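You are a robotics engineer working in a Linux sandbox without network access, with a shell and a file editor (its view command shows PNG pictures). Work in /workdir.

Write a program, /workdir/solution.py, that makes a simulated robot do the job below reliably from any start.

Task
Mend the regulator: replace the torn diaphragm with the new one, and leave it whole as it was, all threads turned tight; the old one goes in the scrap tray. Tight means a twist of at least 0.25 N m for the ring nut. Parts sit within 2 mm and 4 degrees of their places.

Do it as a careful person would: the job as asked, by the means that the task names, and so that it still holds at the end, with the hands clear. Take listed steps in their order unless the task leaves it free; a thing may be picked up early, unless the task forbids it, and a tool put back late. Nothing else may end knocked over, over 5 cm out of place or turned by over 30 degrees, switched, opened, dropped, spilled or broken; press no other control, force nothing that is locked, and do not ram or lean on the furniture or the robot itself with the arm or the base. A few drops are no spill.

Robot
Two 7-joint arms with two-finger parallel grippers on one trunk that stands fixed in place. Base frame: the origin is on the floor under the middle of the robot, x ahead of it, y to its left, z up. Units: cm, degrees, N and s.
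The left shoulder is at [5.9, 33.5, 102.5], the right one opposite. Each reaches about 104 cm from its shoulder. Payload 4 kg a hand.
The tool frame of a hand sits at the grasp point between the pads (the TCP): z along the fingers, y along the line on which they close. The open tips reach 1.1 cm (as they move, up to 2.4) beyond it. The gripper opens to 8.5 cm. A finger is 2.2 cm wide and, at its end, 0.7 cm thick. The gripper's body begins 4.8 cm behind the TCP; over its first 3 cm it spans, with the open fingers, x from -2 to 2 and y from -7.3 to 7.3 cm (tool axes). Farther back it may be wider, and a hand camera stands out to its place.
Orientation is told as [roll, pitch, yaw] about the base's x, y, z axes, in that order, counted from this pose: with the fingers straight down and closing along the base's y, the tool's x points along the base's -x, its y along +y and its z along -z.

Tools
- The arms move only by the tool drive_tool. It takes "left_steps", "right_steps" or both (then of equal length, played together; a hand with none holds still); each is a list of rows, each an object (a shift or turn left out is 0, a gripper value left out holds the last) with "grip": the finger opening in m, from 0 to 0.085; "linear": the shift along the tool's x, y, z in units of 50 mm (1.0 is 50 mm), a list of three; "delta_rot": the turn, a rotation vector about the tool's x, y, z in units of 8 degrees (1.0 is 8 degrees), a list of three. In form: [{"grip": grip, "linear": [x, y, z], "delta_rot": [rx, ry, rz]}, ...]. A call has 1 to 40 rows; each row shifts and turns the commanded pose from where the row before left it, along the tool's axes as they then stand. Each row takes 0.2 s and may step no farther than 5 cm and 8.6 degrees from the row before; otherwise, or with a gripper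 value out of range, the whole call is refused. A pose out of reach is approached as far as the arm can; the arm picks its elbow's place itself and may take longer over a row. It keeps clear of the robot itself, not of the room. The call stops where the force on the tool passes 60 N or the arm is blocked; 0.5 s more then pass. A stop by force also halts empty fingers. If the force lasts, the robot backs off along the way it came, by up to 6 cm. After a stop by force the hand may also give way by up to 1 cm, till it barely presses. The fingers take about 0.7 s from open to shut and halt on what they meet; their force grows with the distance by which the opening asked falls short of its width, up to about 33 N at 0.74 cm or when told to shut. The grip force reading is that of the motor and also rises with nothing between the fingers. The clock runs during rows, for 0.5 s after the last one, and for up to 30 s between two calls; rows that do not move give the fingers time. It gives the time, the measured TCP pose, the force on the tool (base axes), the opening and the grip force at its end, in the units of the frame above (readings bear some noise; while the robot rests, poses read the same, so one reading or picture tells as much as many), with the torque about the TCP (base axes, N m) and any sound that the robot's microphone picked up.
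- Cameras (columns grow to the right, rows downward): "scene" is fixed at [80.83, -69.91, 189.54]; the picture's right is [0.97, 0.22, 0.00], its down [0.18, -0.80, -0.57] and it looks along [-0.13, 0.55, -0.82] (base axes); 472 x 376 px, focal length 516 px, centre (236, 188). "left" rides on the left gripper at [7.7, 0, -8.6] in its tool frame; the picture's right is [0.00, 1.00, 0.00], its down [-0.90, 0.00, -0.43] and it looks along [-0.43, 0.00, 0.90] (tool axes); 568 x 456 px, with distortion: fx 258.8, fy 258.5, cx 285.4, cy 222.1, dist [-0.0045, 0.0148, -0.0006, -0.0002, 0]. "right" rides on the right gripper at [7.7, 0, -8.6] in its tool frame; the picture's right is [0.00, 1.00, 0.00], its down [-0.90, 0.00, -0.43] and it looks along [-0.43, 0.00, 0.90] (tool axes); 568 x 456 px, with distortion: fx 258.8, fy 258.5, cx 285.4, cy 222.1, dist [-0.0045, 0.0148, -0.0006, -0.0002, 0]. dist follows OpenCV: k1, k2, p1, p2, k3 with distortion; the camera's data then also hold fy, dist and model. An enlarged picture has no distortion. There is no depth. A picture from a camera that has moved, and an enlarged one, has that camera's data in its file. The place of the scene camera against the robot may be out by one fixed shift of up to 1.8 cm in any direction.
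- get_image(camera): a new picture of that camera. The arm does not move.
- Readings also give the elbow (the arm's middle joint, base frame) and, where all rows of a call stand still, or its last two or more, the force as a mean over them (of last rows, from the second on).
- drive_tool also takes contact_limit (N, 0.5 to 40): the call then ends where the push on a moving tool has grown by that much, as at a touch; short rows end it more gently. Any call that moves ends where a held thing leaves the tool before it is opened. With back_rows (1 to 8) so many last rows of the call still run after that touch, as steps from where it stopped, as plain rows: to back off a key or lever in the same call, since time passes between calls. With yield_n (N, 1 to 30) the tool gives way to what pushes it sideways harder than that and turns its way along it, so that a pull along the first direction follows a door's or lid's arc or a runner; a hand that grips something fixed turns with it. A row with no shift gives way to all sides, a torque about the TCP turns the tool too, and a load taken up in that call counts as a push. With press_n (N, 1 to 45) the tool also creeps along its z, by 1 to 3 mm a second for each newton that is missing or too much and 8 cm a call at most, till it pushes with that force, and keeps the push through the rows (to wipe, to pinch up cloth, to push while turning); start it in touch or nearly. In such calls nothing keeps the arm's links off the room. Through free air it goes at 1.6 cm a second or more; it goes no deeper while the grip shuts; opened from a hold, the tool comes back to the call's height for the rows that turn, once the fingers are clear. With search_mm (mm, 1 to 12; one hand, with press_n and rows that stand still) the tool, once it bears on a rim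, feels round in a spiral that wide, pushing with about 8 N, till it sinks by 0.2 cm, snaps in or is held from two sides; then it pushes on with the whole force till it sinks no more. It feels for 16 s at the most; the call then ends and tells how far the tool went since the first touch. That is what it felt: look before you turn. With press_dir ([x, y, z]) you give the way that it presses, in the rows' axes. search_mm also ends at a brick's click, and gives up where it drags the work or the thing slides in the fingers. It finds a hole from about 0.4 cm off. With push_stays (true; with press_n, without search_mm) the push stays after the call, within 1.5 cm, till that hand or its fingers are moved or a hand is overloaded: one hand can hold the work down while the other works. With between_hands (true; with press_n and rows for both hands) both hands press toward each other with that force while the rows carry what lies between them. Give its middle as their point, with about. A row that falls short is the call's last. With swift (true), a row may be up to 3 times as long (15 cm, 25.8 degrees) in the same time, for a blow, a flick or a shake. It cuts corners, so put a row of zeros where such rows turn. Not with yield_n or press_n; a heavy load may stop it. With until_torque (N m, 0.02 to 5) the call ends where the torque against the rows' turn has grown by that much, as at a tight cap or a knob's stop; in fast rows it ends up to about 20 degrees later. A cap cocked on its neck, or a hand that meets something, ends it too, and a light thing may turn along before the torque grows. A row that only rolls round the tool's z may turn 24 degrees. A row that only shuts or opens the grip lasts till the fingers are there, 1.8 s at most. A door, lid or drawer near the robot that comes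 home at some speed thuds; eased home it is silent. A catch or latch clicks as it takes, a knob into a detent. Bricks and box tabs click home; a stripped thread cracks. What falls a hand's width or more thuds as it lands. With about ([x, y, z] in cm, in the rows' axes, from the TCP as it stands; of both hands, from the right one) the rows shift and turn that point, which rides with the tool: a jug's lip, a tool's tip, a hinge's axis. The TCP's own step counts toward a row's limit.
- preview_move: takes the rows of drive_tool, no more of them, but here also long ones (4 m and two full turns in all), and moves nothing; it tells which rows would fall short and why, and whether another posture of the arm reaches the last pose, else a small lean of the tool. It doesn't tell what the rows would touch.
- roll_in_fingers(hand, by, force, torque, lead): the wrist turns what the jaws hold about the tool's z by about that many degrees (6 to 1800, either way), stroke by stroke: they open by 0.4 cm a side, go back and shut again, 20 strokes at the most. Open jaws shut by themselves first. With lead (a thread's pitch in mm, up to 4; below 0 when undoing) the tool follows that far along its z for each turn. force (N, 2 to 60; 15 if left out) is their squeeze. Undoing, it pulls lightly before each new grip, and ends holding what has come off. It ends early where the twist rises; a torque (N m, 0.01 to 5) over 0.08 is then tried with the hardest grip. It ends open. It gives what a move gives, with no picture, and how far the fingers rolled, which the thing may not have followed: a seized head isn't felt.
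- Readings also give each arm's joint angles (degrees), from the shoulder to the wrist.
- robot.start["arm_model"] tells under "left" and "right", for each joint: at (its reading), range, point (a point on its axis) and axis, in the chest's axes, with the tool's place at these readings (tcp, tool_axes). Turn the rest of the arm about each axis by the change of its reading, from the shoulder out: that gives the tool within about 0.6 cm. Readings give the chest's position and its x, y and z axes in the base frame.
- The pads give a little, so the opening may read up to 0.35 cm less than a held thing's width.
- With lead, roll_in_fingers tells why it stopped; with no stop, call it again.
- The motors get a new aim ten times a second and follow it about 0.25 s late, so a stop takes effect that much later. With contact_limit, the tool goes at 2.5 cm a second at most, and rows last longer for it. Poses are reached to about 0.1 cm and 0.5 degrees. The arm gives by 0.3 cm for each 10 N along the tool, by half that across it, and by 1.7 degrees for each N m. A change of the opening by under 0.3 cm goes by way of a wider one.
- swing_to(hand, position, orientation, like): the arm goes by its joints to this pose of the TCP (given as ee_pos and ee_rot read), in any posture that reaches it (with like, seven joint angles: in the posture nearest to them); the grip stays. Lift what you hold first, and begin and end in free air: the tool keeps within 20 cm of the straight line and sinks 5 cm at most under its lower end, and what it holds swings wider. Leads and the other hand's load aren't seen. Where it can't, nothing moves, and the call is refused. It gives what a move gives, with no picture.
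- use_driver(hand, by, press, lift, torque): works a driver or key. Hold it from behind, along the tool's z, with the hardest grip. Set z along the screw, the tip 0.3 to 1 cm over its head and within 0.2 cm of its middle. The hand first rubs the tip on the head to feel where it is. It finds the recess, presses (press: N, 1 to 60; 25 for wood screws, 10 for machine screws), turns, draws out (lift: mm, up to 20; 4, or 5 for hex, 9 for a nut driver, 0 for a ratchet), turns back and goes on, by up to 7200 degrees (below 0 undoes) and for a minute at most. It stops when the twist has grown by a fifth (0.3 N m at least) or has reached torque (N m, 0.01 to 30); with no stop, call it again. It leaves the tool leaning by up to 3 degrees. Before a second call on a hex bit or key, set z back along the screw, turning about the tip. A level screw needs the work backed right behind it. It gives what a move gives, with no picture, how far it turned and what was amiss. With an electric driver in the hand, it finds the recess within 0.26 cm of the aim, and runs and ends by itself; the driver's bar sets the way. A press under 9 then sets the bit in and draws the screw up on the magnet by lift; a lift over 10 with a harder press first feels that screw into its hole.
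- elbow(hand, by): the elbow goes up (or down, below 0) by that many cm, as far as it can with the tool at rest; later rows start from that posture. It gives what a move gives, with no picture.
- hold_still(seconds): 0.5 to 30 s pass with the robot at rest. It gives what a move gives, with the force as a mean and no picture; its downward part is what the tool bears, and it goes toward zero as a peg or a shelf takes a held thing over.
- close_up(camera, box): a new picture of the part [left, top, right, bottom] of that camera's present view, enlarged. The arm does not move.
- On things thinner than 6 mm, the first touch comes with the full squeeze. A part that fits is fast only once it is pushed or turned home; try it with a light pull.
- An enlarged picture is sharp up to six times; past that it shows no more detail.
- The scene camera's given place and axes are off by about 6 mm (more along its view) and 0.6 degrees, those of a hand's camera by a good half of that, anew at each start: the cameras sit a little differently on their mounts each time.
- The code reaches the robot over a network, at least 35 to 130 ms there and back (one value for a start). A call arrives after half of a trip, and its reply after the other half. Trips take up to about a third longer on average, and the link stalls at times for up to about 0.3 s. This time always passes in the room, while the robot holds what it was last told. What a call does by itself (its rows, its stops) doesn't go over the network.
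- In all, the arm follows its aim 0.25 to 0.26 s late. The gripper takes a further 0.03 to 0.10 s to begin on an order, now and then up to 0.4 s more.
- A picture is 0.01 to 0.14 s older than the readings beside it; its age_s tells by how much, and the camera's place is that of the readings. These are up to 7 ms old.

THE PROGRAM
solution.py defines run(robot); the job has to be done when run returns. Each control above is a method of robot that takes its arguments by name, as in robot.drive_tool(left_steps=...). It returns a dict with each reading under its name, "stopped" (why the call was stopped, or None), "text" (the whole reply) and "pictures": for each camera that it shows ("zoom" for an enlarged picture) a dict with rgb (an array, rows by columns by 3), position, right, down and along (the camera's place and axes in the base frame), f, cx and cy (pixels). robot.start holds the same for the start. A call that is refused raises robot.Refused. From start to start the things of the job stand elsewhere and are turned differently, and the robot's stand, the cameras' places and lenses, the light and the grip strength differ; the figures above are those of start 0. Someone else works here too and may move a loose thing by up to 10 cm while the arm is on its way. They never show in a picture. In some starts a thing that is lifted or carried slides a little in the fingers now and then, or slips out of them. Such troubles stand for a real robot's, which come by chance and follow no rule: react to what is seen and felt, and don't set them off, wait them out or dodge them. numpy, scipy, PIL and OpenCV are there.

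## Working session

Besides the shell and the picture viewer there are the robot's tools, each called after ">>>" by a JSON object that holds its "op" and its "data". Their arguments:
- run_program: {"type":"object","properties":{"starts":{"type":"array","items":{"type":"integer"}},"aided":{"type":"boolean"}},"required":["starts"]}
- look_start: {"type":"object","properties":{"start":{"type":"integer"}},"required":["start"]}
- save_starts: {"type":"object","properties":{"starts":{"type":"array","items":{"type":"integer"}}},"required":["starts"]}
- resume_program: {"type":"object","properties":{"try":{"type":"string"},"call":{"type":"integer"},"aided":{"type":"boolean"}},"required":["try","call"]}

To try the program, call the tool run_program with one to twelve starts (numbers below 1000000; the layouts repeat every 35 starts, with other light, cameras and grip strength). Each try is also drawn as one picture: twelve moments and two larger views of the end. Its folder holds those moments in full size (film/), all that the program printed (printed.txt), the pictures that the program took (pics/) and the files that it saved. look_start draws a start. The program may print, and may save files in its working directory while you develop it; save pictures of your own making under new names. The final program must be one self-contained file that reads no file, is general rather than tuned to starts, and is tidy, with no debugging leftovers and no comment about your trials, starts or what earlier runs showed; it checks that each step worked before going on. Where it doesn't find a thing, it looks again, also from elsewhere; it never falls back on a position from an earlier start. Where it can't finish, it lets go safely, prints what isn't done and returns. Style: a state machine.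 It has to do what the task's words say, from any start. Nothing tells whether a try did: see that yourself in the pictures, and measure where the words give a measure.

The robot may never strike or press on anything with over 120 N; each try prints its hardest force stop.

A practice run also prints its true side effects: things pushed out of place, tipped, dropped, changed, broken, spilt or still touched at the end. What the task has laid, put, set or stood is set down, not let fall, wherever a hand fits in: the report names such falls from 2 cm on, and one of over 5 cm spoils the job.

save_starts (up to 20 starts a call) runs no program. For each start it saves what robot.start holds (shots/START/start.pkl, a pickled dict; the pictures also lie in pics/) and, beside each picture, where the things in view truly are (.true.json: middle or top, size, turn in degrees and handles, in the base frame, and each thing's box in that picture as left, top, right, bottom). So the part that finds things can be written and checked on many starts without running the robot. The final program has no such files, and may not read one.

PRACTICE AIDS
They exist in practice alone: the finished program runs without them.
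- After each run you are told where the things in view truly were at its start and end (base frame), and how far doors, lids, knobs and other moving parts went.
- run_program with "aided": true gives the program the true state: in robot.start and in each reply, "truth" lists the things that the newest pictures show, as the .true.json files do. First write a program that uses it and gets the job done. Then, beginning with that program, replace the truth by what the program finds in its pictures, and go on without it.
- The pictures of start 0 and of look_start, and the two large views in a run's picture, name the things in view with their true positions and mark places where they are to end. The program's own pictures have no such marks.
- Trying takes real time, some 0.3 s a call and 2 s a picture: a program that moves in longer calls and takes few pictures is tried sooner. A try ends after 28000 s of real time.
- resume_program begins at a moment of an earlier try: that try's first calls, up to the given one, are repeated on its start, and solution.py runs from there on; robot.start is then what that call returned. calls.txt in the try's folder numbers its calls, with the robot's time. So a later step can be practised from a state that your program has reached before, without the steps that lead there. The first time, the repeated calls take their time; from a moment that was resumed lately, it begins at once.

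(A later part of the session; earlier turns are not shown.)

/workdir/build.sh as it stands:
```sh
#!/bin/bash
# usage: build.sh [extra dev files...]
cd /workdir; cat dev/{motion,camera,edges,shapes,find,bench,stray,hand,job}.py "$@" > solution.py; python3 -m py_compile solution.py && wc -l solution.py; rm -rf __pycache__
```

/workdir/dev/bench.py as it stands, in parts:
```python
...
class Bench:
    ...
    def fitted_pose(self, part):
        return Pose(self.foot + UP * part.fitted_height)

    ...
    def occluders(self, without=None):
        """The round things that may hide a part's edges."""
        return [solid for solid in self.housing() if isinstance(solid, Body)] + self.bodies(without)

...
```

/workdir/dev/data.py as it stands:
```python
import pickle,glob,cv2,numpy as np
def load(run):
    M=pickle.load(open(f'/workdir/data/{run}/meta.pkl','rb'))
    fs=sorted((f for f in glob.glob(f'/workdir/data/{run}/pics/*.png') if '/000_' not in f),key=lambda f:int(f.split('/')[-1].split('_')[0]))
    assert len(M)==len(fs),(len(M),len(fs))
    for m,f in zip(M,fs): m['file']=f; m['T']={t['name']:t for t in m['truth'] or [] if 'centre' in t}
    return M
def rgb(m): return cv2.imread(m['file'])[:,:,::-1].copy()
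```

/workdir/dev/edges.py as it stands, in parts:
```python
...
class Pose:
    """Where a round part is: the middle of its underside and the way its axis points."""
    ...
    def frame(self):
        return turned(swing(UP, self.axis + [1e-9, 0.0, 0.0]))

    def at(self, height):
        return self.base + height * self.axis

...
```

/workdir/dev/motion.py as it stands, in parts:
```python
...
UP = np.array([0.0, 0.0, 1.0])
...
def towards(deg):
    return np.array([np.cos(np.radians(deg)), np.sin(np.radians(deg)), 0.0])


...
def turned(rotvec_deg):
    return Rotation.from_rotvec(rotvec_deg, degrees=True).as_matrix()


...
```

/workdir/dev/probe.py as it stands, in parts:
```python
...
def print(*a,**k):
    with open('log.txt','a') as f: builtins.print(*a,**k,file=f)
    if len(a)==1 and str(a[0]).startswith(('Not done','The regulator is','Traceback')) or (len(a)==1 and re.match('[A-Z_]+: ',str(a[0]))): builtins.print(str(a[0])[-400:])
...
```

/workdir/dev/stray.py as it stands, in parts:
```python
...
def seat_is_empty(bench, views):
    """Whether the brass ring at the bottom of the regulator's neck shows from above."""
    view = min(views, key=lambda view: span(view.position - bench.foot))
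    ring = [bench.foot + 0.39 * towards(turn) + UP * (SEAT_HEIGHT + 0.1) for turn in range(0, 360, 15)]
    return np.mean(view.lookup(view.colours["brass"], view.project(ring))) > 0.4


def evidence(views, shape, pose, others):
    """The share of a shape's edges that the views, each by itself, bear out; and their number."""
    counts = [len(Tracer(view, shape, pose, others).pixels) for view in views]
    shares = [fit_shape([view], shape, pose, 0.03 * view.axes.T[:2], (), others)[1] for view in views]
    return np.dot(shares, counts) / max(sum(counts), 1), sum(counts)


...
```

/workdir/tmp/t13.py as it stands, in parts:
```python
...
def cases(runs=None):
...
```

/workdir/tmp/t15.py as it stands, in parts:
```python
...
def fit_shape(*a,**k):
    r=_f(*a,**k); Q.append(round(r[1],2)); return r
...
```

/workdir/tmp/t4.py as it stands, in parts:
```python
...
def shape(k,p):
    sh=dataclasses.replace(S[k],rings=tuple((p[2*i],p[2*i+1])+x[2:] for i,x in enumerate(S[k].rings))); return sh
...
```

```bash
cd /workdir && cat dev/job.py
```

```text
# ---------------------------------------------------------------- the job

LEVEL = np.eye(3)[:2]
SLANTS = (*range(0, 50, 5), *range(50, 170, 10), *range(-70, -140, -10))
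ROUND = ((0, 30, 14), (-65, -10, 6), (-130, 0, 12), (0, 0, 5), (65, 0, 6), (130, 0, 12), (90, 25, 6))
NEAR_SIDES, FAR_SIDES = ((-120, -5), (0, 20), (120, -5)), ((-45, 40), (0, 25), (45, 40))
STROKE = 280.0       # degrees that the wrist turns the nut with one grip
TIGHT_TWIST = 0.3    # N m; a little over what is asked
MOST_VISITS = 10


class State(Enum):
    SURVEY = auto()
    SEARCH = auto()
    RECHECK = auto()
    FIND_TRAY = auto()
    UNSCREW = auto()
    LAY_ASIDE = auto()
    SCRAP = auto()
    FIT = auto()
    TIGHTEN = auto()
    CHECK = auto()
    DONE = auto()


class Job:
    """The state machine. After each state the next is chosen from what is then known."""

    def __init__(self, robot):
        self.link, self.bench = Link(robot), Bench()
        self.hands = [Hand(self.link, side, self.bench) for side in ("left", "right")]
        self.hand = None
        self.tight = self.jammed = self.checked = False

    def run(self):
        visits, failed = Counter(), []
        while (step := self.next_step())[0] is not State.DONE:
            state, part = step
            visits[step] += 1
            if visits[step] > MOST_VISITS or failed[-3:] == [step] * 3:
                break
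            try:
                getattr(self, state.name.lower())(*([part] if part else []))
                failed.clear()
            except (Trouble, ValueError, cv2.error) as trouble:
                print(f"{state.name}: {trouble}")
                failed.append(step)
        self.finish()

    def next_step(self):
        """The next state, and the part that it deals with."""
        bench, stack = self.bench, self.bench.stack
        if bench.map is None:
            return State.SURVEY, None
        if self.hand.hold:
            return State.LAY_ASIDE, self.hand.hold.part
        if bench.tray is None:
            return State.FIND_TRAY, None
        for part in bench.parts:
            if part.pose is None:
                return State.SEARCH, part
        for part in reversed(bench.whole):
            if part not in stack and not bench.stands_free(part):
                return State.LAY_ASIDE, part
        if bench.old not in stack and not bench.over_tray(bench.old.middle):
            return State.SCRAP, None
        if bench.in_doubt and stack:
            return State.RECHECK, stack[-1]
        if self.jammed or stack != bench.whole[:len(stack)]:
            if stack[-1] is bench.nut:
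                return State.UNSCREW, None
            return (State.SCRAP, None) if stack[-1] is bench.old else (State.LAY_ASIDE, stack[-1])
        if stack != bench.whole:
            return State.FIT, bench.whole[len(stack)]
        if not self.tight:
            return State.TIGHTEN, None
        return (State.DONE if self.checked else State.CHECK), None

    def finish(self):
        """Let go safely, take the hand away and tell what is left undone."""
        bench, hand = self.bench, self.hand
        try:
            if hand and hand.hold:
                hand.go([(flat(hand.aim) + UP * bench.table, hand.aim_axes)], 0.5, contact_limit=3.5)
                hand.withdraw()
            if hand:
                hand.park()
        except Trouble as trouble:
            print(trouble)
        undone = [f"the {part.name} is not in its place" for part in bench.whole
                  if part not in bench.stack]
        if not (bench.old.pose and bench.over_tray(bench.old.middle)):
            undone.append("the torn diaphragm is not in the scrap tray")
        if not self.tight:
            undone.append("the ring nut is not tightened")
        if not (undone or self.checked):
            undone.append("the last look did not confirm the work")
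        print("Not done: " + "; ".join(undone) if undone else "The regulator is mended.")

    # ------------------------------------------------------------ hands

    def nearest_hand(self, point):
        return min(self.hands, key=lambda hand: span(point - hand.shoulder))

    def use(self, hand, closely=True):
        """Work with this hand from now on; the other one keeps out of the way."""
        if hand is not self.hand:
            for each in self.hands:
                each.aim, each.aim_axes = each.position, each.axes
                if each is not hand:
                    each.park()
            hand.aim, hand.aim_axes = hand.position, hand.axes
            self.hand = hand
        if closely and not hand.camera.measured:
            part = self.bench.bonnet if self.bench.bonnet.pose else self.bench.nut
            self.measure_mount(part.shape, part.pose, 0.05, self.bench.occluders(part))
        return hand

    def measure_mount(self, shape, pose, play, others=()):
        """Look at a round thing from all sides; that gives its pose and the camera's mount."""
        hand, close, wide = self.hand, [], []
        for twist, lean, distance in ROUND:
            hand.look_at(pose.at(shape.height), twist, lean, distance)
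            close.append(hand.camera.close(pose.at(0.7 * shape.height), 3.5 + play))
            if distance > 10:
                wide.append(hand.camera.wide())
            if len(close) == 2 and play > 0.3:
                pose, play = fit_shape(close, shape, pose, play * np.eye(3))[0], 0.3
        pose, agreement = fit_shape(close, shape, pose, play * np.eye(3), others=others,
                                    mount=hand.camera.mount)
        if agreement < 0.55:
            hand.camera.mount[:] = 0.0
            raise Trouble("the close views do not agree")
        hand.camera.measured = True
        for view in wide:
            view.remount(hand.camera.mount)
        return pose, wide

    def plan(self, part, goals, tilts):
        """A hand and a grasp with which the part can be taken and let go at one of the goals."""
        grasps = cache(lambda hand, slant, care: hand.grasps(part, slant, care))
        choices = sorted(product(self.hands, SLANTS),
                         key=lambda choice: abs(choice[1]) + 12 * (choice[0] is not self.hand))
        for care, tilt, (hand, slant) in product((1.0, 0.3), tilts, choices):
            if LEANS[0] <= slant - tilt <= LEANS[1]:
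                for grasp in grasps(hand, slant, care):
                    if hand.set_down_pose(grasp.hold, goals, tilt, care):
                        return hand, grasp
        self.bench.lose(part, part.pose.base)
        raise Trouble(f"there is no way to move the {part.name}")

    def drop(self, goals, tilts):
        """The goal and the tool's axes for the part in the hand; it is turned no more than need be."""
        for care, tilt in product((1.0, 0.3, -0.5), tilts):
            found = self.hand.set_down_pose(self.hand.hold, goals, tilt, care)
            if found:
                return found
        raise Trouble(f"there is no way to set the {self.hand.hold.part.name} down")

    def fetch(self, part, goals, tilts):
        """Take a part, after a look from close by that shows it to be still there."""
        hand, grasp = self.plan(part, goals, tilts)
        self.use(hand)
        standing = part not in self.bench.stack and part.pose.tilt < 4.0
        behind = grasp.point - 5.5 * grasp.axes[:, 2], grasp.axes
        if standing and part is self.bench.spring:
            hand.look_down_on(part.middle, split_axes(grasp.axes)[1], 14.0)
        else:
            hand.stand_off(*behind)
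        if standing:
            self.sight(part)
            if part is self.bench.spring:
                hand.stand_off(*behind)
        hand.take(grasp)

    # ------------------------------------------------------------ looking

    def sight(self, part, shifts=0.6 * LEVEL, turns=()):
        """Measure a part where it is thought to be; if it is not there, it counts as lost."""
        view = self.hand.camera.close(part.middle, part.shape.radius + 2.0)
        pose, agreement = fit_shape([view], part.shape, part.pose, shifts, turns,
                                    self.bench.occluders(part))
        if agreement < 0.5:
            self.bench.lose(part, part.pose.base)
            raise Trouble(f"the {part.name} is not where it was")
        part.pose = pose

    def scene(self):
        return View(self.link.call("get_image", camera="scene")["pictures"]["scene"])

    def look_over(self, point, height):
        """Two wide views of a place, from left and right, with the TCP at this height."""
        hand, views = self.use(self.nearest_hand(point), closely=False), []
        azimuth = hand.azimuth(point)
        for side in (-1, 1):
            over = flat(point) + 9.0 * side * towards(azimuth + 90.0) + UP * height
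            for lean, back in ((32.0, 7.0), (20.0, 3.0), (10.0, 0.0)):
                pose = over - back * towards(azimuth), tool_axes(azimuth - 12.0 * side, lean)
                if hand.wrist_bend(*pose) > 15.0:
                    break
            hand.look_from(*pose)
            views.append(hand.camera.wide())
        return views

    def look_outs(self):
        """Points that cover the space in front of both arms."""
        return [flat(hand.shoulder) + 55.0 * towards(turn) + UP * np.mean(TABLE_HEIGHTS)
                for turn in (0.0, -35.0, 35.0) for hand in self.hands]

    # ------------------------------------------------------------ states

    def survey(self):
        """Find the regulator, the leaflet, the tray and the new diaphragm; map the table."""
        bench = self.bench
        guess, score = find_regulator([self.scene()])
        for hint in ([guess] if score > 0.5 else []) + self.look_outs():
            bench.foot = hint
            height = max(self.hands[0].free_height - 4.0, hint[2] + BOARD_HEIGHT + 5.0)
            views = self.look_over(hint, height)
            foot, score = find_regulator(views)
            if score > 0.55 and span(foot - hint) > 12.0:
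                views = self.look_over(foot, height)
                foot, score = find_regulator(views)
            if score > 0.55:
                break
        else:
            raise Trouble("the regulator is nowhere to be seen")
        bench.foot, bench.board = foot, find_board(raised_points(views, foot[2]), foot[2], foot)
        self.use(self.nearest_hand(foot), closely=False)
        nut, wide = self.measure_mount(WHOLE_TOP, Pose(foot + UP * NUT_TIGHT), 1.2)
        for view in views:
            view.remount(self.hand.camera.mount)
        views += wide
        bench.foot = foot = nut.base - UP * NUT_TIGHT
        bench.board = find_board(raised_points(views, foot[2]), foot[2], foot) or bench.board
        bench.yaw, bench.map = plate_bearing(views, foot), TableMap(views, foot)
        for part in (bench.old, bench.spring, bench.bonnet, bench.nut):
            bench.put_in(part)
        bench.nut.pose = nut
        self.note_tray(views)
        bench.new.last_seen = foot
        bench.new.last_seen = next(iter(bench.stray_points(bench.new, views)), foot)

    def note_tray(self, views):
        """Take the tray's place from the view that shows it best; tells whether one does."""
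        held = self.hand.hold and Body(self.hand.hold.part.shape, self.hand.held_pose())
        found = []
        for view in views:
            unknown = self.bench.explained(view) | view.cover(held.hulls(0.4) if held else [])
            fit, tray = find_tray(view, self.bench.table, unknown)
            if fit > 0.8:
                corners = view.project(tray.hulls()[0])
                found.append((fit + np.mean(view.inside(corners) & ~view.lookup(unknown, corners)), tray))
        self.bench.tray = max(found, key=lambda item: item[0], default=(0.0, None))[1]
        return bool(found)

    def find_tray(self):
        """Look for the tray where the scene camera shows it, then all round the regulator."""
        bench, scene = self.bench, self.scene()
        fit, tray = find_tray(scene, bench.table, scene.hidden)
        for point in ([tray.middle] if fit > 0.6 else []) + bench.surroundings():
            if self.note_tray(self.look_over(point, bench.table + 20.0)):
                return
        raise Trouble("the scrap tray is nowhere to be seen")

    def search(self, part):
        """Find a part that has slipped or was moved: near its last place first, then all round."""
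        bench = self.bench
        if span(part.last_seen - bench.foot) < 5.0 and self.inspect(part, flat(bench.foot) + UP * bench.top()):
            return
        tried = []
        for place in [part.last_seen] + bench.surroundings():
            for point in bench.stray_points(part, self.look_over(place, bench.table + 16.0))[:4]:
                if all(span(point - other) > 3.0 for other in tried):
                    tried.append(point)
                    if self.inspect(part, point):
                        return
        raise Trouble(f"the {part.name} is nowhere to be seen")

    def recheck(self, part):
        """See whether the regulator's topmost part still sits right after a mishap near it."""
        self.bench.lose(part, self.bench.foot)
        self.search(part)

    def look_round(self, point):
        """Close views of a place from three sides."""
        near = span(point - self.hand.shoulder) < 72.0
        hand, views = self.use(self.hand if near else self.nearest_hand(point)), []
        for twist, lean in NEAR_SIDES if span(point - hand.shoulder) < 68.0 else FAR_SIDES:
            hand.look_at(point, twist, lean, 9.0)
            views.append(hand.camera.close(point, 6.5))
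        return views

    def inspect(self, part, point):
        """Tells whether the part is at or near the point, and notes how it lies."""
        bench, half = self.bench, part.shape.height / 2
        pose = locate(bench, part, self.look_round(point), point)
        if pose and span(pose.at(half) - point) > 3.5:
            pose = locate(bench, part, self.look_round(pose.at(half)), pose.at(half))
        if pose is None:
            return False
        part.pose = pose
        if bench.sits_right(part):
            bench.put_in(part)
            if part is bench.nut:
                part.pose.base[2] = min(pose.base[2], part.pose.base[2])
            return True
        bench.settle(part)
        outward = part.pose.axis @ flat(pose.base - self.hand.shoulder) > 0
        if part is bench.spring and part.pose.tilt > 70.0 and not outward:
            part.pose = upended(part.pose, part.shape.height)  # either end may be its top
        return True

    def grip_nut(self, height, twist):
        """Bring the open hand round the nut, with the wrist at this twist, and grip it."""
        hand, nut = self.hand, self.bench.nut
        grip = nut.grips[0]
        point = self.bench.foot + UP * (height + grip.height - grip.depth + tip_reach(grip.width))
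        axes = tool_axes(hand.azimuth(point) + twist)
        if span(hand.aim - point) < 0.5 and hand.aim[2] < point[2] + 1.5:
            hand.set_grip(grip.width + FINGER_PLAY)
            hand.in_free_air = True
            hand.roll(twist - hand.present_twist(), spin=22.0)
        else:
            hand.travel(point + UP * 6.0, axes, grip=grip.width + FINGER_PLAY)
        if hand.move(point, axes, pace=0.8, contact_limit=8.0):
            hand.in_free_air = False
            hand.set_grip(0.0)
        if not hand.grips(grip.width):
            self.bench.lose(nut, point)
            hand.withdraw()
            raise Trouble("the fingers did not find the ring nut")
        nut.pose = Pose(self.bench.foot + UP * height)
        return Hold(nut, grip.width, nut.pose.seen_from(hand.aim, hand.aim_axes))

    def unscrew(self):
        """Turn the nut off stroke by stroke, with a light pull that shows when it is free."""
        bench, nut = self.bench, self.bench.nut
        hand = self.use(self.nearest_hand(bench.foot))
        bench.in_doubt, self.tight, self.jammed = self.jammed, False, False
        height = nut.pose.base[2] - bench.table
        for _ in range(7):
            hold = self.grip_nut(height, -STROKE / 2)
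            hand.shift(UP * 0.1)
            hand.roll(STROKE, 0.3)
            hand.shift(UP * 0.25)
            pull = -hand.force()[2]
            if pull < 3.0 and hand.grips(hold.width) and height + 0.4 > nut.fitted_height:
                hand.hold, hand.in_free_air = hold, True
                bench.lift_out(nut)
                return
            hand.move(flat(hand.aim) + UP * hand.position[2])
            height = min(height + THREAD_PITCH * STROKE / 360.0, nut.fitted_height - 0.1)
        hand.withdraw()
        raise Trouble("the ring nut does not come off")

    def spots(self, part):
        """Free places for a part, within reach of the hand that is nearest to the regulator."""
        hand = self.nearest_hand(self.bench.foot)
        return self.bench.free_spots(
            part, lambda points: hand.spare_reach(points + UP * 14.0, tool_axes(0.0)) > 0)

    def lay_aside(self, part):
        """Stand a part on a free spot of the table; one that has tumbled is turned up on the way."""
        spots = self.spots(part)
        if not self.hand.hold:
            self.fetch(part, spots, part.release_tilts)
        self.hand.set_down(*self.drop(spots, part.release_tilts))
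        if self.bench.in_doubt:
            part.pose = None
        if part.pose:
            self.confirm(part)

    def confirm(self, part, shifts=0.6 * LEVEL, turns=()):
        """Look whether a part that was just let go is where it should be."""
        hand = self.hand
        if part is self.bench.spring:
            hand.look_down_on(part.middle, split_axes(hand.aim_axes)[1], 14.0)
        else:
            hand.look_from(hand.aim - 2.5 * hand.aim_axes[:, 2], hand.aim_axes)
        self.sight(part, shifts, turns)

    def scrap(self):
        """Set the torn diaphragm down in the tray, wherever the tray is on arrival."""
        bench, part = self.bench, self.bench.old

        def floor():
            return [flat(bench.tray.middle) + UP * (bench.table + TRAY_FLOOR)]
        self.fetch(part, floor(), part.release_tilts)
        hand = self.hand
        for _ in range(3):
            goal, axes = self.drop(floor(), part.release_tilts)
            hand.travel(hand.hold.tool_point(goal + UP * 5.0, axes), axes)
            if not self.note_tray([hand.camera.wide()]):
                hand.travel(hand.drawn_in(hand.aim - 12.0 * axes[:, 2], axes), axes)
                if not self.note_tray([hand.camera.wide()]):
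                    raise Trouble("the scrap tray is not where it was")
            if span(floor()[0] - goal) < 1.5:
                break
        hand.set_down(*self.drop(floor(), part.release_tilts))
        if part.pose:
            self.confirm(part)

    def fit(self, part):
        """Put the next part into the regulator and see that it sits right."""
        bench = self.bench
        goal = bench.fitted_pose(part)
        self.fetch(part, [goal.base], [0])
        self.hand.note_hold()
        self.hand.insert(self.drop([goal.base], [0])[1])
        if part is bench.spring:
            self.confirm(part, 0.1 * LEVEL)
        else:
            self.confirm(part, np.diag([0.03, 0.03, 0.3]), 2.0 * LEVEL)
        if not bench.sits_right(part):
            bench.lose(part, goal.base)
            raise Trouble(f"the {part.name} does not sit right")
        part.pose = goal

    def tighten(self):
        """Screw the nut down till the twist rises, and again at once with a fresh grip."""
        bench, nut = self.bench, self.bench.nut
        hand = self.use(self.nearest_hand(bench.foot))
        height = nut.pose.base[2] - bench.table
        for stroke in range(8):
            self.grip_nut(height, STROKE / 2)
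            if stroke == 0:
                hand.shift(-UP * 0.1)
            hand.roll(-STROKE, -THREAD_PITCH * STROKE / 360.0, until_torque=TIGHT_TWIST)
            turn = STROKE / 2 - hand.present_twist()
            height = max(height - THREAD_PITCH * turn / 360.0, NUT_TIGHT)
            if "torque grew" in (self.link.now["stopped"] or ""):
                hand.roll(-15.0, spin=3.0)
                self.tight = turn < 45.0
                if self.tight:
                    break
        nut.pose = Pose(bench.foot + UP * height)
        hand.withdraw()
        self.confirm(nut, np.diag([0.03, 0.03, 0.3]))
        if not self.tight or nut.pose.base[2] > bench.table + NUT_TIGHT + 0.3:
            self.tight, self.jammed = False, True
            raise Trouble("the ring nut did not screw home")

    def check(self):
        """A last look at the tray and at the torn diaphragm in it."""
        self.hand.look_at(self.bench.old.middle, 0.0, 30.0, 14.0)
        if not self.note_tray([self.hand.camera.wide()]):
            raise Trouble("the scrap tray is not where it was")
        self.sight(self.bench.old)
        self.checked = True


def run(robot):
    Job(robot).run()
```

```bash
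cd /workdir && cat dev/probe.py dev/tumble.py tmp/mkplan.py tmp/ed.py tmp/t13.py tmp/t21.py
```

```text
# ---- development probe (not part of the final program)
import pickle, time, traceback, re
np.set_printoptions(precision=2, suppress=True, linewidth=200)
import builtins
def print(*a,**k):
    with open('log.txt','a') as f: builtins.print(*a,**k,file=f)
    if len(a)==1 and str(a[0]).startswith(('Not done','The regulator is','Traceback')) or (len(a)==1 and re.match('[A-Z_]+: ',str(a[0]))): builtins.print(str(a[0])[-400:])
META=[]; TRUTH={}; JOB=[None]; TAG=['']
NAMES={'new diaphragm':'diaphragm'}
def _true(part):
    t=TRUTH.get(NAMES.get(part.name,part.name)); return t
_call=Link.call
def call(self,control,**k):
    r=_call(self,control,**k)
    for t in r.get('truth') or []:
        if 'centre' in t: TRUTH[t['name']]=t
    if control in('get_image','close_up'):
        pic=list(r['pictures'].values())[0]; J=JOB[0]; b=J.bench
        META.append(dict(tag=TAG[0],cam=k['camera'],pic={a:v for a,v in pic.items() if a!='rgb'},truth=r.get('truth'),
            mount=J.hand.camera.mount.copy() if J.hand else None,
            bench=dict(foot=b.foot,yaw=b.yaw,tray=b.tray and tuple(b.tray),board=b.board and tuple(b.board),poses={p.name:p.pose and (p.pose.base,p.pose.axis) for p in b.parts},stack=[p.name for p in b.stack]),
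            now={a:v for a,v in self.now.items() if a not in('pictures','truth','text','arm_model')}))
        pickle.dump(META,open('meta.pkl','wb'))
    elif control=='drive_tool':
        x=[l for l in r['text'].split('\n') if not l.startswith(('left_','right_','t:','chest','left joints','right joints')) and 'times; it has' not in l and 'as much as was asked' not in l and 'torque grew' not in l]
        if x: print('   !',r.get('t'),[l[:110] for l in x])
    return r
Link.call=call
_fit=fit_shape
def fit_shape(views,shape,guess,shifts,turns=(),others=(),mount=None):
    p,q=_fit(views,shape,guess,shifts,turns,others,mount)
    n={NUT:'ring nut',BONNET:'bonnet',SPRING:'spring',DISC:'diaphragm',TORN:'torn diaphragm',WHOLE_TOP:'ring nut'}.get(shape); t=TRUTH.get(n)
    e='' if not t or t['tilt']>3 else 'err %s'%(p.base-[*t['centre'][:2],t['foot_top_z'][0]])
    if VERBOSE or q<.6: print('    fit#%d'%len(META),n,len(views),'q %.2f'%q,'d',p.base-guess.base,'tilt %.1f'%p.tilt,e,'' if mount is None else mount)
    return p,q
_lower=Hand.lower
def lower(self,h,*a):
    _lower(self,h,*a); print('    lower %.2f'%self.height_over(h))
_roll=Hand.roll
def roll(self,d,*a,**k):
    t=self.present_twist(); r=_roll(self,d,*a,**k)
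    if d<0 and self.gap<6: print('    roll %.0f -> %.0f'%(d,self.present_twist()-t),self.reading('wrist_torque'),self.reading('gripper_force'))
    return r
Hand.roll=roll
Hand.lower=lower
_next=Job.next_step
def next_step(self):
    s=_next(self); TAG[0]=s[0].name+' '+(s[1].name if s[1] else '')
    print('%.0f'%self.link.now['t'],TAG[0],end='\n' if VERBOSE else '; '); return s
Job.next_step=next_step
_drop=Job.drop
def drop(self,g,t):
    r=_drop(self,g,t)
    if VERBOSE: print('    drop',self.hand.side,r[0],'slant %.0f lean %.0f twist %.0f'%(self.hand.hold.slant,angle(r[1][:,2],-UP),self.hand.twist(*r)))
    return r
Job.drop=drop
VERBOSE=True
def run(robot):
    JOB[0]=Job(robot); t=time.process_time()
    try: JOB[0].run()
    except Exception: print(traceback.format_exc()[-1500:])
    print('cpu %.0f'%(time.process_time()-t))
_locate=locate
def locate(bench,part,views,point):
    t0=time.process_time(); p=_locate(bench,part,views,point); t=_true(part)
    META[-1]['locate']=(part.name,point); pickle.dump(META,open('meta.pkl','wb'))
    print('  LOCATE#%d'%len(META),part.name,'at',point,'->',None if p is None else (p.at(part.shape.height/2),'tilt %.0f'%p.tilt),'true',t and (t['centre'],t['tilt']),'%.1fs'%(time.process_time()-t0))
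    return p


# ---- development only: tumbles parts on purpose, to practise the recovery
_next3=Job.next_step
TODO=[]
def sabotage(self,part,kind,x):
    b=self.bench; spots=self.spots(part); print('  SABOTAGE',part.name,kind,x)
    tilts=[x,-x] if kind in('tilt','flip') else [0]
    keep=part.topples; part.topples=180
    try:
        if not self.hand.hold: self.fetch(part,spots,tilts)
        goal,axes=self.drop(spots,tilts+[np.sign(x)*60])
    finally: part.topples=keep
    h=self.hand
    if kind=='tilt': goal=goal+UP*1.0
    if kind=='fall': goal=goal+UP*x
    if kind=='off': goal=flat(b.foot)+UP*(b.top()+.8)+x*unit(flat(goal-b.foot)); axes=h.aim_axes
    h.travel(h.hold.tool_point(goal,axes),axes); h.set_grip(h.hold.width+1.5); h.force(8); h.check_hold()
def next_step3(self):
    s=_next3(self); b=self.bench
    if b.map is None:
        TODO[:]=PLANS[int(sum(map(abs,self.link.now['left_ee_pos']))*1000)%len(PLANS)] if isinstance(PLANS,list) else PLANS[min(PLANS,key=lambda k:np.linalg.norm(np.subtract(STARTS[k],self.link.now['left_ee_pos'])))]
        return s
    part=s[1] or (b.old if s[0] is State.SCRAP else None)
    if s[0] is State.SEARCH:
        t=_true(part)
        if t and t['centre'][2]<60: return State.DONE,None
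    calm=all(p.pose and (p in b.stack or b.stands_free(p) or p is b.old and b.over_tray(p.middle)) or (self.hand.hold and self.hand.hold.part is p and abs(self.hand.hold.slant)<30) for p in b.parts) and not b.in_doubt*len(b.stack)
    if s[0] in(State.UNSCREW,State.LAY_ASIDE,State.SCRAP,State.FIT) and calm:
        if not TODO and STOP: return State.DONE,None
        if TODO:
            name,kind,x=TODO[0]; p=[q for q in b.parts if q.name==name][0]
            if kind=='off': ok=p is part
            else: ok=not self.hand.hold and (p not in b.stack or p is part)
            if ok:
                TODO.pop(0)
                try: sabotage(self,p,kind,x)
                except Trouble as e: print('  (sabotage) '+str(e))
                return self.next_step()
    return s
Job.next_step=next_step3
MOST_VISITS=20
import pickle,sys
def mk(plans,stop=True):
    st={k:pickle.load(open(f'/workdir/shots/{k}/start.pkl','rb'))['left_ee_pos'] for k in plans}
    open('/workdir/tmp/plan.py','w').write(f'\nPLANS={plans!r}\nSTARTS={ {k:[float(x) for x in v] for k,v in st.items()}!r}\nSTOP={stop}\n')
def sub(f,a,b):
    f='/workdir/dev/'+f+'.py'; s=open(f).read(); assert s.count(a)==1,(f,a,s.count(a)); open(f,'w').write(s.replace(a,b))
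def between(f,a,b,new):
    f='/workdir/dev/'+f+'.py'; s=open(f).read(); i=s.index(a); j=s.index(b,i) if b else len(s); open(f,'w').write(s[:i]+new+s[j:])
exec(open('/workdir/dev/off.py').read()); ims=[]; import os
NM={'new diaphragm':'diaphragm'}
def cases(runs=None):
    for r in runs or sorted(os.listdir('/workdir/data')):
        if int(r[:3])<25: continue
        M=load(r)
        for i,m in enumerate(M):
            if 'locate' in m:
                name,point=m['locate']; b=bench_of(m); part=[p for p in b.parts if p.name==name][0]
                T={}
                for k in M[i-2:i+1]: T.update(k['T'])
                yield r,i+1,b,part,point,[view(k,m['mount']) for k in M[i-2:i+1]],T.get(NM.get(name,name))
if __name__=='__main__':
  show=os.environ.get('SHOW','').split()
  for r,i,b,part,point,V,t in cases(sys.argv[1:]):
    if os.environ.get('PART') and os.environ['PART'] not in part.name: continue
    t0=time.time(); p=locate(b,part,V,point)
    c=p and np.mean([np.vstack(Body(part.shape,p).hulls()).min(0),np.vstack(Body(part.shape,p).hulls()).max(0)],0)
    print(r,i,part.name,None if p is None else '%s tilt %.0f'%(c,p.tilt),'| true',t and (t['centre'],t['tilt']),'%.1fs'%(time.time()-t0),[tuple(map(float,d)) for d in globals().get('DBG',[])]); globals().get('DBG',[]).clear()
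    if f'{r[:3]}_{r.split("start")[1]}:{i}' in show or show==['all']: ims+=[cv2.resize(draw(v,[(part.shape,p)] if p else [],text=f'{r} {i}'),None,fx=.72,fy=.72,interpolation=cv2.INTER_AREA) for v in V]
  if ims: sheet(ims,3)
exec(open('/workdir/tmp/t13.py').read().split("if __name__")[0])
want=sys.argv[1:]
for r,i,b,part,point,V,t in cases(sorted({'%s_start%s'%tuple(w.split(':')[0].split('_')) for w in want})):
    if f'{r[:3]}_{r.split("start")[1]}:{i}' not in want: continue
    U=[b.explained(v,part,point) for v in V]
    P=poses_by_outline(b,part,V,point); print(r,i,[(np.round(p.at(1.7),1),round(p.tilt),round(f,2)) for p,f in P])
    for v,u in zip(V,U):
        m=part_mask(v,part.colour,v.scale(point),u); pa=patch_near(v,part.colour,u,point)
        im=v.rgb.copy()
        for k,c in((m,(0,255,0)),(pa,(255,0,255)),(u,(0,0,255))):
            if k is not None: cv2.drawContours(im,cv2.findContours(k.astype(np.uint8),cv2.RETR_LIST,cv2.CHAIN_APPROX_NONE)[0],-1,c,1)
        ims.append(cv2.resize(im[:,:,::-1],None,fx=.72,fy=.72,interpolation=cv2.INTER_AREA))
sheet(ims,3)
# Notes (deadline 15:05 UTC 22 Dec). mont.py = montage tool
Geometry (table z=74): seat floor 79.5, neck rim top 80.4, nut tight 79.4-81.0 (dia 5.7), nut at thread start 80.0-81.6; pitch 2mm, 3 turns + ~13 deg
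bonnet 79.9-84.6 (body dia 2.97, flange 4.2), black screw on top; spring dia 2.0 x 3.4 (80.1-83.5), diaphragm dia 4.2 x 2.3, stem dia 1.19
Order: body, diaphragm(stem up), spring, bonnet, nut. Bonnet lifts together with loose nut (nut hangs .5 lower). Spring stands on table fine.
Tips beyond TCP: 2.4 shut, 1.1 open. Commanded pose persists between calls; aim noise sd .04cm/.15deg per move. 3N per mm along z
Nut comes free only when pulled lightly while turning; roll_in_fingers undo kept turning & jammed (0.84Nm) -> use own strokes.
j7 limit: camera pointing at own shoulder (yaw==azimuth) is forbidden. wrist 30.95 behind TCP, shoulder-wrist max 73.5
A row that falls short ends the call. Start 0 has a slip event (grip force drops to 0 for a moment) after lifting ~3cm.
Torque readings chatter +-0.4 when a tight nut is gripped. Layouts 20-34 kept unseen for final tests.
```

```bash
cd /workdir && export OMP_NUM_THREADS=1 && cat dev/off.py && ./build.sh && python3 tmp/t21.py 035_14:50 035_14:38 && SHOW="035_14:50 035_14:38" python3 tmp/t13.py 035_start14 | tail -20; python3 tmp/t21.py 035_14:50 035_14:38 >/dev/null
```

```text
# offline planner harness
MORE=['find','bench','stray','hand','job']; exec(open('/workdir/dev/tv.py').read())
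import time
class Fake:
    Refused=RuntimeError
    def __init__(s,n): s.start=pickle.load(open(f'/workdir/shots/{n}/start.pkl','rb'))
def job_of(run):
    M=load(run); V,b=survey_views(M); b.map=TableMap(V,b.foot)
    J=Job(Fake(int(run.split('start')[1]))); J.bench=b
    for h in J.hands: h.bench=b
    J.hand=J.nearest_hand(b.foot); return J
def spots_for(J,part):
    main=J.nearest_hand(J.bench.foot)
    return J.bench.free_spots(part, lambda points: main.spare_reach(points + UP * 14.0, tool_axes(0.0)) > 0)
def vjob(J,part):
    "plan + virtual execution"
    spots=spots_for(J,part); hand,g=J.plan(part,spots,part.release_tilts); hold=g.hold
    J.hand=hand; hand.hold=hold; hand.aim,hand.aim_axes=g.point,g.axes; J.bench.lift_out(part)
    goal,axes=J.drop(spots,part.release_tilts); hand.hold=None
    p=hold.pose.carried_to(hold.tool_point(goal,axes),axes)
    return hand,g,goal,axes,p
def plot(J,extra=()):
    b=J.bench; tm=b.map; im=np.dstack([(tm.to_edge>0)*120,np.clip(tm.bare_radius*15,0,140),(tm.bare_radius>0)*90]).astype(np.uint8)
    im[b.board.distance(tm.points)<0]//=2; im=cv2.resize(im[::-1,::-1],None,fx=3,fy=3,interpolation=0)
    px=lambda p:tuple(np.rint((271-(p-b.foot)[:2]*6)[::-1]).astype(int))
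    for p,c in zip(b.parts,[(0,100,255),(255,255,255),(255,255,0),(0,255,255),(0,0,0)]):
        if p.pose: cv2.circle(im,px(p.pose.base),int(6*p.shape.radius),c,2)
    e=b.exposure()
    for t in range(0,360,5): cv2.circle(im,px(b.foot+towards(t)*40*e[t]),1,(0,0,255),-1)
    return im
2097 solution.py
035_start14 38 [(array([46.6, 44.4, 84.1]), 136, np.float64(0.69)), (array([46.4, 44.5, 82.6]), 41, np.float64(0.66)), (array([46.2, 44.6, 83.2]), 84, np.float64(0.62))]
035_start14 50 [(array([52.4, 48. , 73.2]), 84, np.float64(0.55)), (array([52.3, 47.6, 74.1]), 88, np.float64(0.5)), (array([51.8, 46.9, 75.2]), 58, np.float64(0.49))]
035_start14 18 new diaphragm [65.47 31.26 74.87] tilt 1 | true ([65.5, 31.2, 75.1], 0) 2.7s []
035_start14 21 ring nut [47.08 44.31 83.18] tilt 48 | true ([47.1, 44.4, 83.3], 47) 4.2s []
035_start14 26 ring nut None | true ([47.1, 44.4, 83.3], 47) 1.4s []
035_start14 29 ring nut [47.38 53.23 74.62] tilt 0 | true ([47.4, 53.2, 74.8], 0) 3.9s []
035_start14 32 ring nut [47.44 53.2  74.68] tilt 1 | true ([47.4, 53.2, 74.8], 0) 5.1s []
035_start14 35 bonnet [47.02 43.93 82.14] tilt 0 | true ([47.0, 43.9, 82.3], 0) 7.0s []
035_start14 38 bonnet [46.92 44.29 83.6 ] tilt 36 | true ([46.5, 44.7, 84.4], 32) 7.6s []
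035_start14 43 bonnet [40.07 54.97 76.16] tilt 0 | true ([40.1, 55.0, 76.4], 0) 5.5s []
035_start14 46 spring [47.1  43.88 81.83] tilt 2 | true ([47.1, 43.9, 81.8], 0) 1.7s []
035_start14 50 torn diaphragm None | true ([48.3, 44.7, 81.5], 0) 2.1s []
```

View /workdir/tmp/a.png

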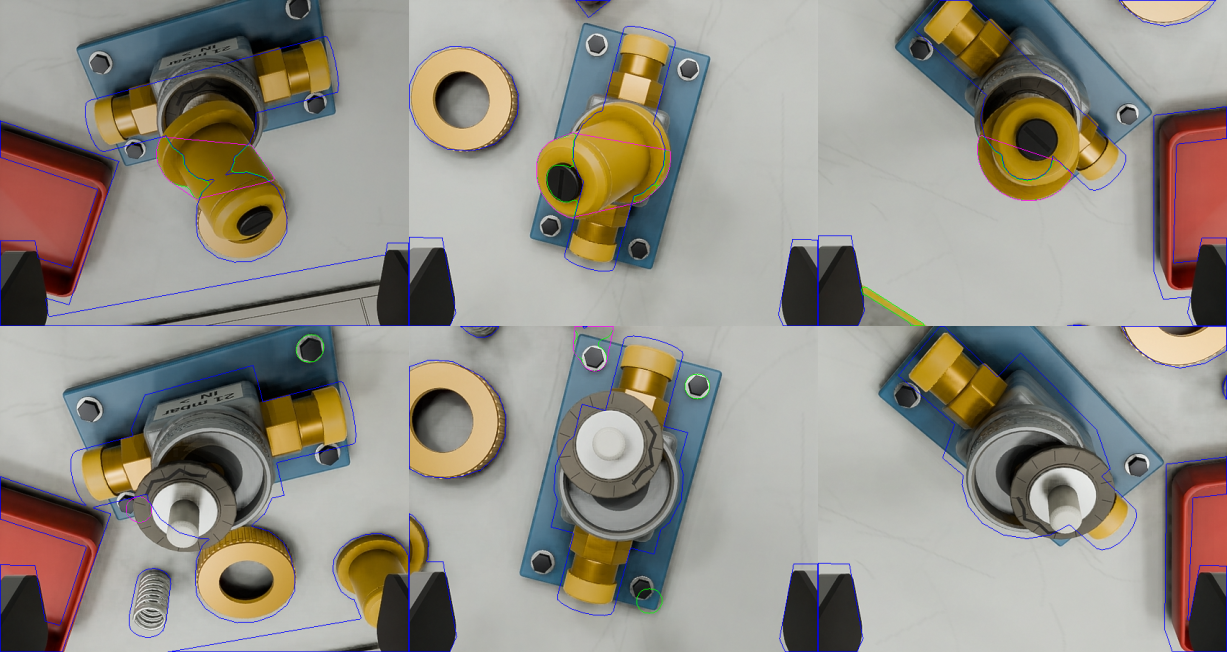

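```bash
cd /workdir && grep -n -E "LOCATE|SABOT|^[0-9]+ [A-Z]|^[A-Z_]+:" data/035_start14/log.txt; cat dev/tv.py
```

```text
1:0 SURVEY 
4:45 SEARCH new diaphragm
15:  LOCATE#18 new diaphragm at [65.45 31.25 74.51] -> (array([65.46, 31.27, 74.96]), 'tilt 1') true ([65.5, 31.2, 75.1], 0) 3.6s
16:72 UNSCREW 
17:160 LAY_ASIDE ring nut
18:  SABOTAGE ring nut off 1.2
21:171 SEARCH ring nut
26:  LOCATE#21 ring nut at [47.02 43.97 84.51] -> None true ([47.1, 44.4, 83.3], 47) 2.8s
27:  LOCATE#26 ring nut at [50.98 37.8  74.51] -> None true ([47.1, 44.4, 83.3], 47) 0.4s
43:  LOCATE#29 ring nut at [43.95 49.81 74.51] -> (array([47.37, 53.22, 74.71]), 'tilt 0') true ([47.4, 53.2, 74.8], 0) 3.9s
62:  LOCATE#32 ring nut at [47.37 53.22 74.71] -> (array([47.42, 53.2 , 74.77]), 'tilt 1') true ([47.4, 53.2, 74.8], 0) 4.2s
63:278 RECHECK bonnet
77:  LOCATE#35 bonnet at [47.02 43.97 83.51] -> (array([47.01, 43.94, 82.24]), 'tilt 0') true ([47.0, 43.9, 82.3], 0) 3.9s
78:300 LAY_ASIDE bonnet
79:  SABOTAGE bonnet off 1.0
82:325 SEARCH bonnet
95:  LOCATE#38 bonnet at [47.02 43.97 83.51] -> (array([46.51, 44.69, 84.28]), 'tilt 31') true ([46.5, 44.7, 84.4], 32) 4.4s
96:339 LAY_ASIDE bonnet
99:363 SEARCH bonnet
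111:  LOCATE#43 bonnet at [39.83 55.45 74.51] -> (array([40.05, 54.96, 76.25]), 'tilt 0') true ([40.1, 55.0, 76.4], 0) 5.5s
112:386 RECHECK spring
117:  LOCATE#46 spring at [47.02 43.97 81.71] -> (array([47.07, 43.95, 81.88]), 'tilt 2') true ([47.1, 43.9, 81.8], 0) 1.4s
118:409 LAY_ASIDE spring
122:434 SCRAP 
123:  SABOTAGE torn diaphragm off 1.5
126:453 SEARCH torn diaphragm
134:  LOCATE#50 torn diaphragm at [47.02 43.97 80.39] -> (array([48.28, 44.69, 81.53]), 'tilt 0') true ([48.3, 44.7, 81.5], 0) 3.7s
135:468 SCRAP 
141:496 FIT new diaphragm
import sys; sys.path.insert(0,'/workdir'); sys.path.insert(0,'/workdir/dev')
from data import *; from mont import mont
for _f in ['motion','camera','edges','shapes']+globals().get('MORE',[]): exec(compile(open(f'/workdir/dev/{_f}.py').read(),_f,'exec'))
np.set_printoptions(precision=2,suppress=True,linewidth=200)
def hand(m):
    if m['cam']=='scene': return None
    n=m['now']; s=m['cam']
    return np.array(n[s+'_ee_pos']),Rotation.from_euler('xyz',n[s+'_ee_rot'],degrees=True).as_matrix()@np.diag([-1.,1,-1]),n[s+'_finger_gap']
CAMAX=np.column_stack([[0,1,0],[-.9032,0,-.4293],[-.4293,0,.9032]])
def view(m,mount=np.zeros(6)):
    pic=dict(m['pic'],rgb=rgb(m)); h=hand(m)
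    if h is not None:
        A=h[1]@CAMAX; pic.update(position=h[0]+h[1]@[7.68,0,-8.6],right=A[:,0],down=A[:,1],along=A[:,2])
    return View(pic,mount,h)
def draw(v,items,others=(),crop=None,text=''):
    im=v.rgb[:,:,::-1].copy()
    cs,_=cv2.findContours(v.hidden.astype(np.uint8),cv2.RETR_LIST,cv2.CHAIN_APPROX_NONE); cv2.drawContours(im,cs,-1,(255,0,255),1)
    for sh,p in items:
        t=Tracer(v,sh,p,others)
        if len(t.pixels)==0: continue
        o,w=t.match(.07)
        for q,a,b in zip(t.pixels,o,w): cv2.circle(im,tuple(np.rint(q*8).astype(int)),9,(0,255,0) if b>0 and abs(a)<.035 else (255,0,0),-1,cv2.LINE_AA,3)
    if crop:
        c=np.rint(v.project(items[0][1].at(items[0][0].height/2))).astype(int); c=np.clip(c,crop,v.size-crop); im=im[c[1]-crop:c[1]+crop,c[0]-crop:c[0]+crop].copy()
    cv2.putText(im,text,(3,14),0,.45,(0,0,255),1)
    return im
RUNS=['018_start0','022_start1','022_start3','022_start5','022_start12','022_start14','022_start17','023_start2','023_start15']
def calib(M,show=None,use=None):
    V=[view(m) for m in M if m['tag']=='calibz']; t=[m['T']['bonnet'] for m in M if 'bonnet' in m['T']][0]; top=np.array([*t['centre'][:2],79.4])
    if use: V=[V[i] for i in use]
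    mo=np.zeros(6); p,q=fit_shape(V,WHOLE_TOP,Pose(top+[.2,-.2,.2]),.3*np.eye(3),mount=mo)
    if show is not None: show+=[draw(v,[(WHOLE_TOP,p)]) for v in V][:7]
    return mo,p.base+UP*5.2,q
def exact(c):
    if c[1]>40: return np.array([round(c[0]),44.,0])
    v=round((c[0]+c[1])/2**.5); return np.array([v+42,v-42,0])/2**.5
def truepose(t): return Pose(np.array([*t['centre'][:2],t['foot_top_z'][0]],float))
def mounts():
    f='/workdir/tmp/mounts.pkl'
    try: return pickle.load(open(f,'rb'))
    except Exception: pass
    D={r:calib(load(r))[:2] for r in RUNS}; pickle.dump(D,open(f,'wb')); return D
XY=np.eye(3)[:2]
SH={'ring nut':NUT,'bonnet':BONNET,'spring':SPRING,'diaphragm':DISC,'torn diaphragm':TORN}
def items(kinds,names):
    D=mounts(); out=[]
    for r in RUNS:
        M=load(r); cam=[m['cam'] for m in M if m['tag']=='calibz'][0]
        for m in M:
            for n in names:
                if m['cam']==cam and 'zoom' in m['file'] and any(m['tag'].startswith(k+' '+n) for k in kinds) and n in m['T']: out.append((r,m,n,D[r][0]))
    return out
def sheet(ims,cols,out='/workdir/tmp/a.png'):
    h=max(i.shape[0] for i in ims); w=max(i.shape[1] for i in ims)
    S=np.zeros((h*-(-len(ims)//cols),w*cols,3),np.uint8)
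    for k,i in enumerate(ims): S[k//cols*h:k//cols*h+i.shape[0],k%cols*w:k%cols*w+i.shape[1]]=i
    cv2.imwrite(out,S)
def bench_of(m):
    b=Bench(); d=m['bench']; b.foot,b.yaw=d['foot'],d['yaw']; b.tray=d['tray'] and Box(*d['tray']); b.board=d['board'] and Box(*d['board'])
    for p in b.parts: p.pose=d['poses'][p.name] and Pose(*d['poses'][p.name])
    b.stack=[p for n in d['stack'] for p in b.parts if p.name==n]
    return b
def survey_views(M):
    k=[i for i,m in enumerate(M) if not m['tag'].startswith('SURVEY')][0]
    return [view(m,M[k]['mount']) for m in M[:k] if m['cam']!='scene' and 'zoom' not in m['file']],bench_of(M[k])
```

```bash
cd /workdir && export OMP_NUM_THREADS=1 && cat > tmp/t24.py <<'E'
exec(open('/workdir/tmp/t13.py').read().split("if __name__")[0])
want=sys.argv[1:]
for r,i,b,part,point,V,t in cases(sorted({'%s_start%s'%tuple(w.split(':')[0].split('_')) for w in want})):
    if f'{r[:3]}_{r.split("start")[1]}:{i}' not in want: continue
    print(r,i,part.name,t['centre'],t['tilt'],seat_is_empty(b,V))
    others=b.occluders(part); home=b.fitted_pose(part); h=part.shape.height/2
    for lift,tilt,turn in [(1.5,0,0),(.8,0,0)]+[(1.5,30,k) for k in range(0,360,60)]:
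        t0=time.time()
        axis=turned(tilt*towards(turn))@UP
        seed=Pose(home.at(lift+h)-h*axis,axis)
        p,q=fit_shape(V,part.shape,seed,np.diag([.8,.8,1.0]),10*seed.frame.T[:2],others)
        print(lift,tilt,turn,p.at(h),'%.0f q %.2f'%(p.tilt,q),'%.2f %d'%evidence(V,part.shape,p,others),'%.1fs'%(time.time()-t0))
E
python3 tmp/t24.py 035_14:50 035_14:38 035_14:21 033_1:21 033_1:47
```

```text
033_start1 21 spring [46.6, 45.4, 82.0] 20 False
1.5 0 0 [46.69 44.91 81.99] 3 q 0.50 0.52 295 0.5s
0.8 0 0 [46.7  44.92 81.98] 3 q 0.45 0.48 292 0.4s
1.5 30 0 [46.82 44.46 80.23] 30 q 0.24 0.25 238 0.4s
1.5 30 60 [47.21 44.15 80.77] 35 q 0.30 0.31 226 0.4s
1.5 30 120 [47.35 44.69 80.34] 34 q 0.25 0.24 206 0.4s
1.5 30 180 [46.67 44.35 81.9 ] 28 q 0.41 0.41 245 0.4s
1.5 30 240 [47.35 44.61 81.65] 27 q 0.50 0.52 266 0.5s
1.5 30 300 [47.47 43.74 79.77] 18 q 0.27 0.27 168 0.4s
033_start1 47 spring [47.8, 45.3, 82.1] 38 False
1.5 0 0 [47.48 44.05 80.58] 11 q 0.25 0.28 222 0.4s
0.8 0 0 [47.98 43.87 80.38] 10 q 0.21 0.19 219 0.5s
1.5 30 0 [46.78 44.1  80.19] 21 q 0.28 0.29 230 0.4s
1.5 30 60 [47.92 45.05 81.94] 32 q 0.32 0.33 235 0.4s
1.5 30 120 [47.67 44.4  80.61] 25 q 0.34 0.33 208 0.5s
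1.5 30 180 [47.07 44.72 80.77] 33 q 0.30 0.33 217 0.5s
1.5 30 240 [46.83 44.26 80.96] 29 q 0.23 0.23 244 0.4s
1.5 30 300 [46.96 43.63 81.05] 29 q 0.22 0.22 221 0.4s
035_start14 21 ring nut [47.1, 44.4, 83.3] 47 True
1.5 0 0 [47.45 43.8  81.64] 6 q 0.26 0.29 468 0.7s
0.8 0 0 [47.34 43.84 81.43] 6 q 0.33 0.33 464 0.7s
1.5 30 0 [47.53 43.63 82.03] 30 q 0.26 0.28 486 0.7s
1.5 30 60 [47.26 43.95 81.23] 26 q 0.29 0.30 476 0.7s
1.5 30 120 [47.27 44.2  82.64] 31 q 0.30 0.31 512 0.7s
1.5 30 180 [47.26 44.02 82.19] 31 q 0.32 0.35 485 0.7s
1.5 30 240 [47.18 44.19 82.39] 24 q 0.30 0.34 483 0.9s
1.5 30 300 [47.05 44.08 82.57] 32 q 0.34 0.33 508 0.7s
035_start14 38 bonnet [46.5, 44.7, 84.4] 32 True
1.5 0 0 [46.98 43.8  82.4 ] 4 q 0.30 0.36 877 2.0s
0.8 0 0 [46.9  44.07 81.57] 3 q 0.28 0.32 783 1.0s
1.5 30 0 [46.89 44.32 82.65] 30 q 0.27 0.29 803 1.1s
1.5 30 60 [46.44 44.44 82.35] 36 q 0.28 0.29 792 1.0s
1.5 30 120 [47.53 44.06 83.01] 22 q 0.24 0.25 800 1.0s
1.5 30 180 [46.53 44.56 84.12] 27 q 0.24 0.23 804 1.0s
1.5 30 240 [46.4  44.47 84.24] 29 q 0.38 0.42 851 1.3s
1.5 30 300 [46.51 43.84 83.54] 27 q 0.24 0.27 824 1.2s
035_start14 50 torn diaphragm [48.3, 44.7, 81.5] 0 False
1.5 0 0 [48.29 44.7  81.44] 0 q 0.74 0.94 473 0.7s
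0.8 0 0 [48.29 44.7  81.44] 0 q 0.73 0.95 473 0.6s
1.5 30 0 [47.73 44.   81.03] 30 q 0.36 0.35 454 0.6s
1.5 30 60 [48.41 44.54 81.41] 13 q 0.44 0.49 464 0.6s
1.5 30 120 [48.3  44.33 80.49] 24 q 0.31 0.29 402 0.6s
1.5 30 180 [47.44 44.97 81.52] 25 q 0.31 0.35 455 0.6s
1.5 30 240 [48.18 44.78 81.07] 22 q 0.43 0.43 463 0.6s
1.5 30 300 [47.34 44.22 81.08] 32 q 0.30 0.30 473 0.7s
```

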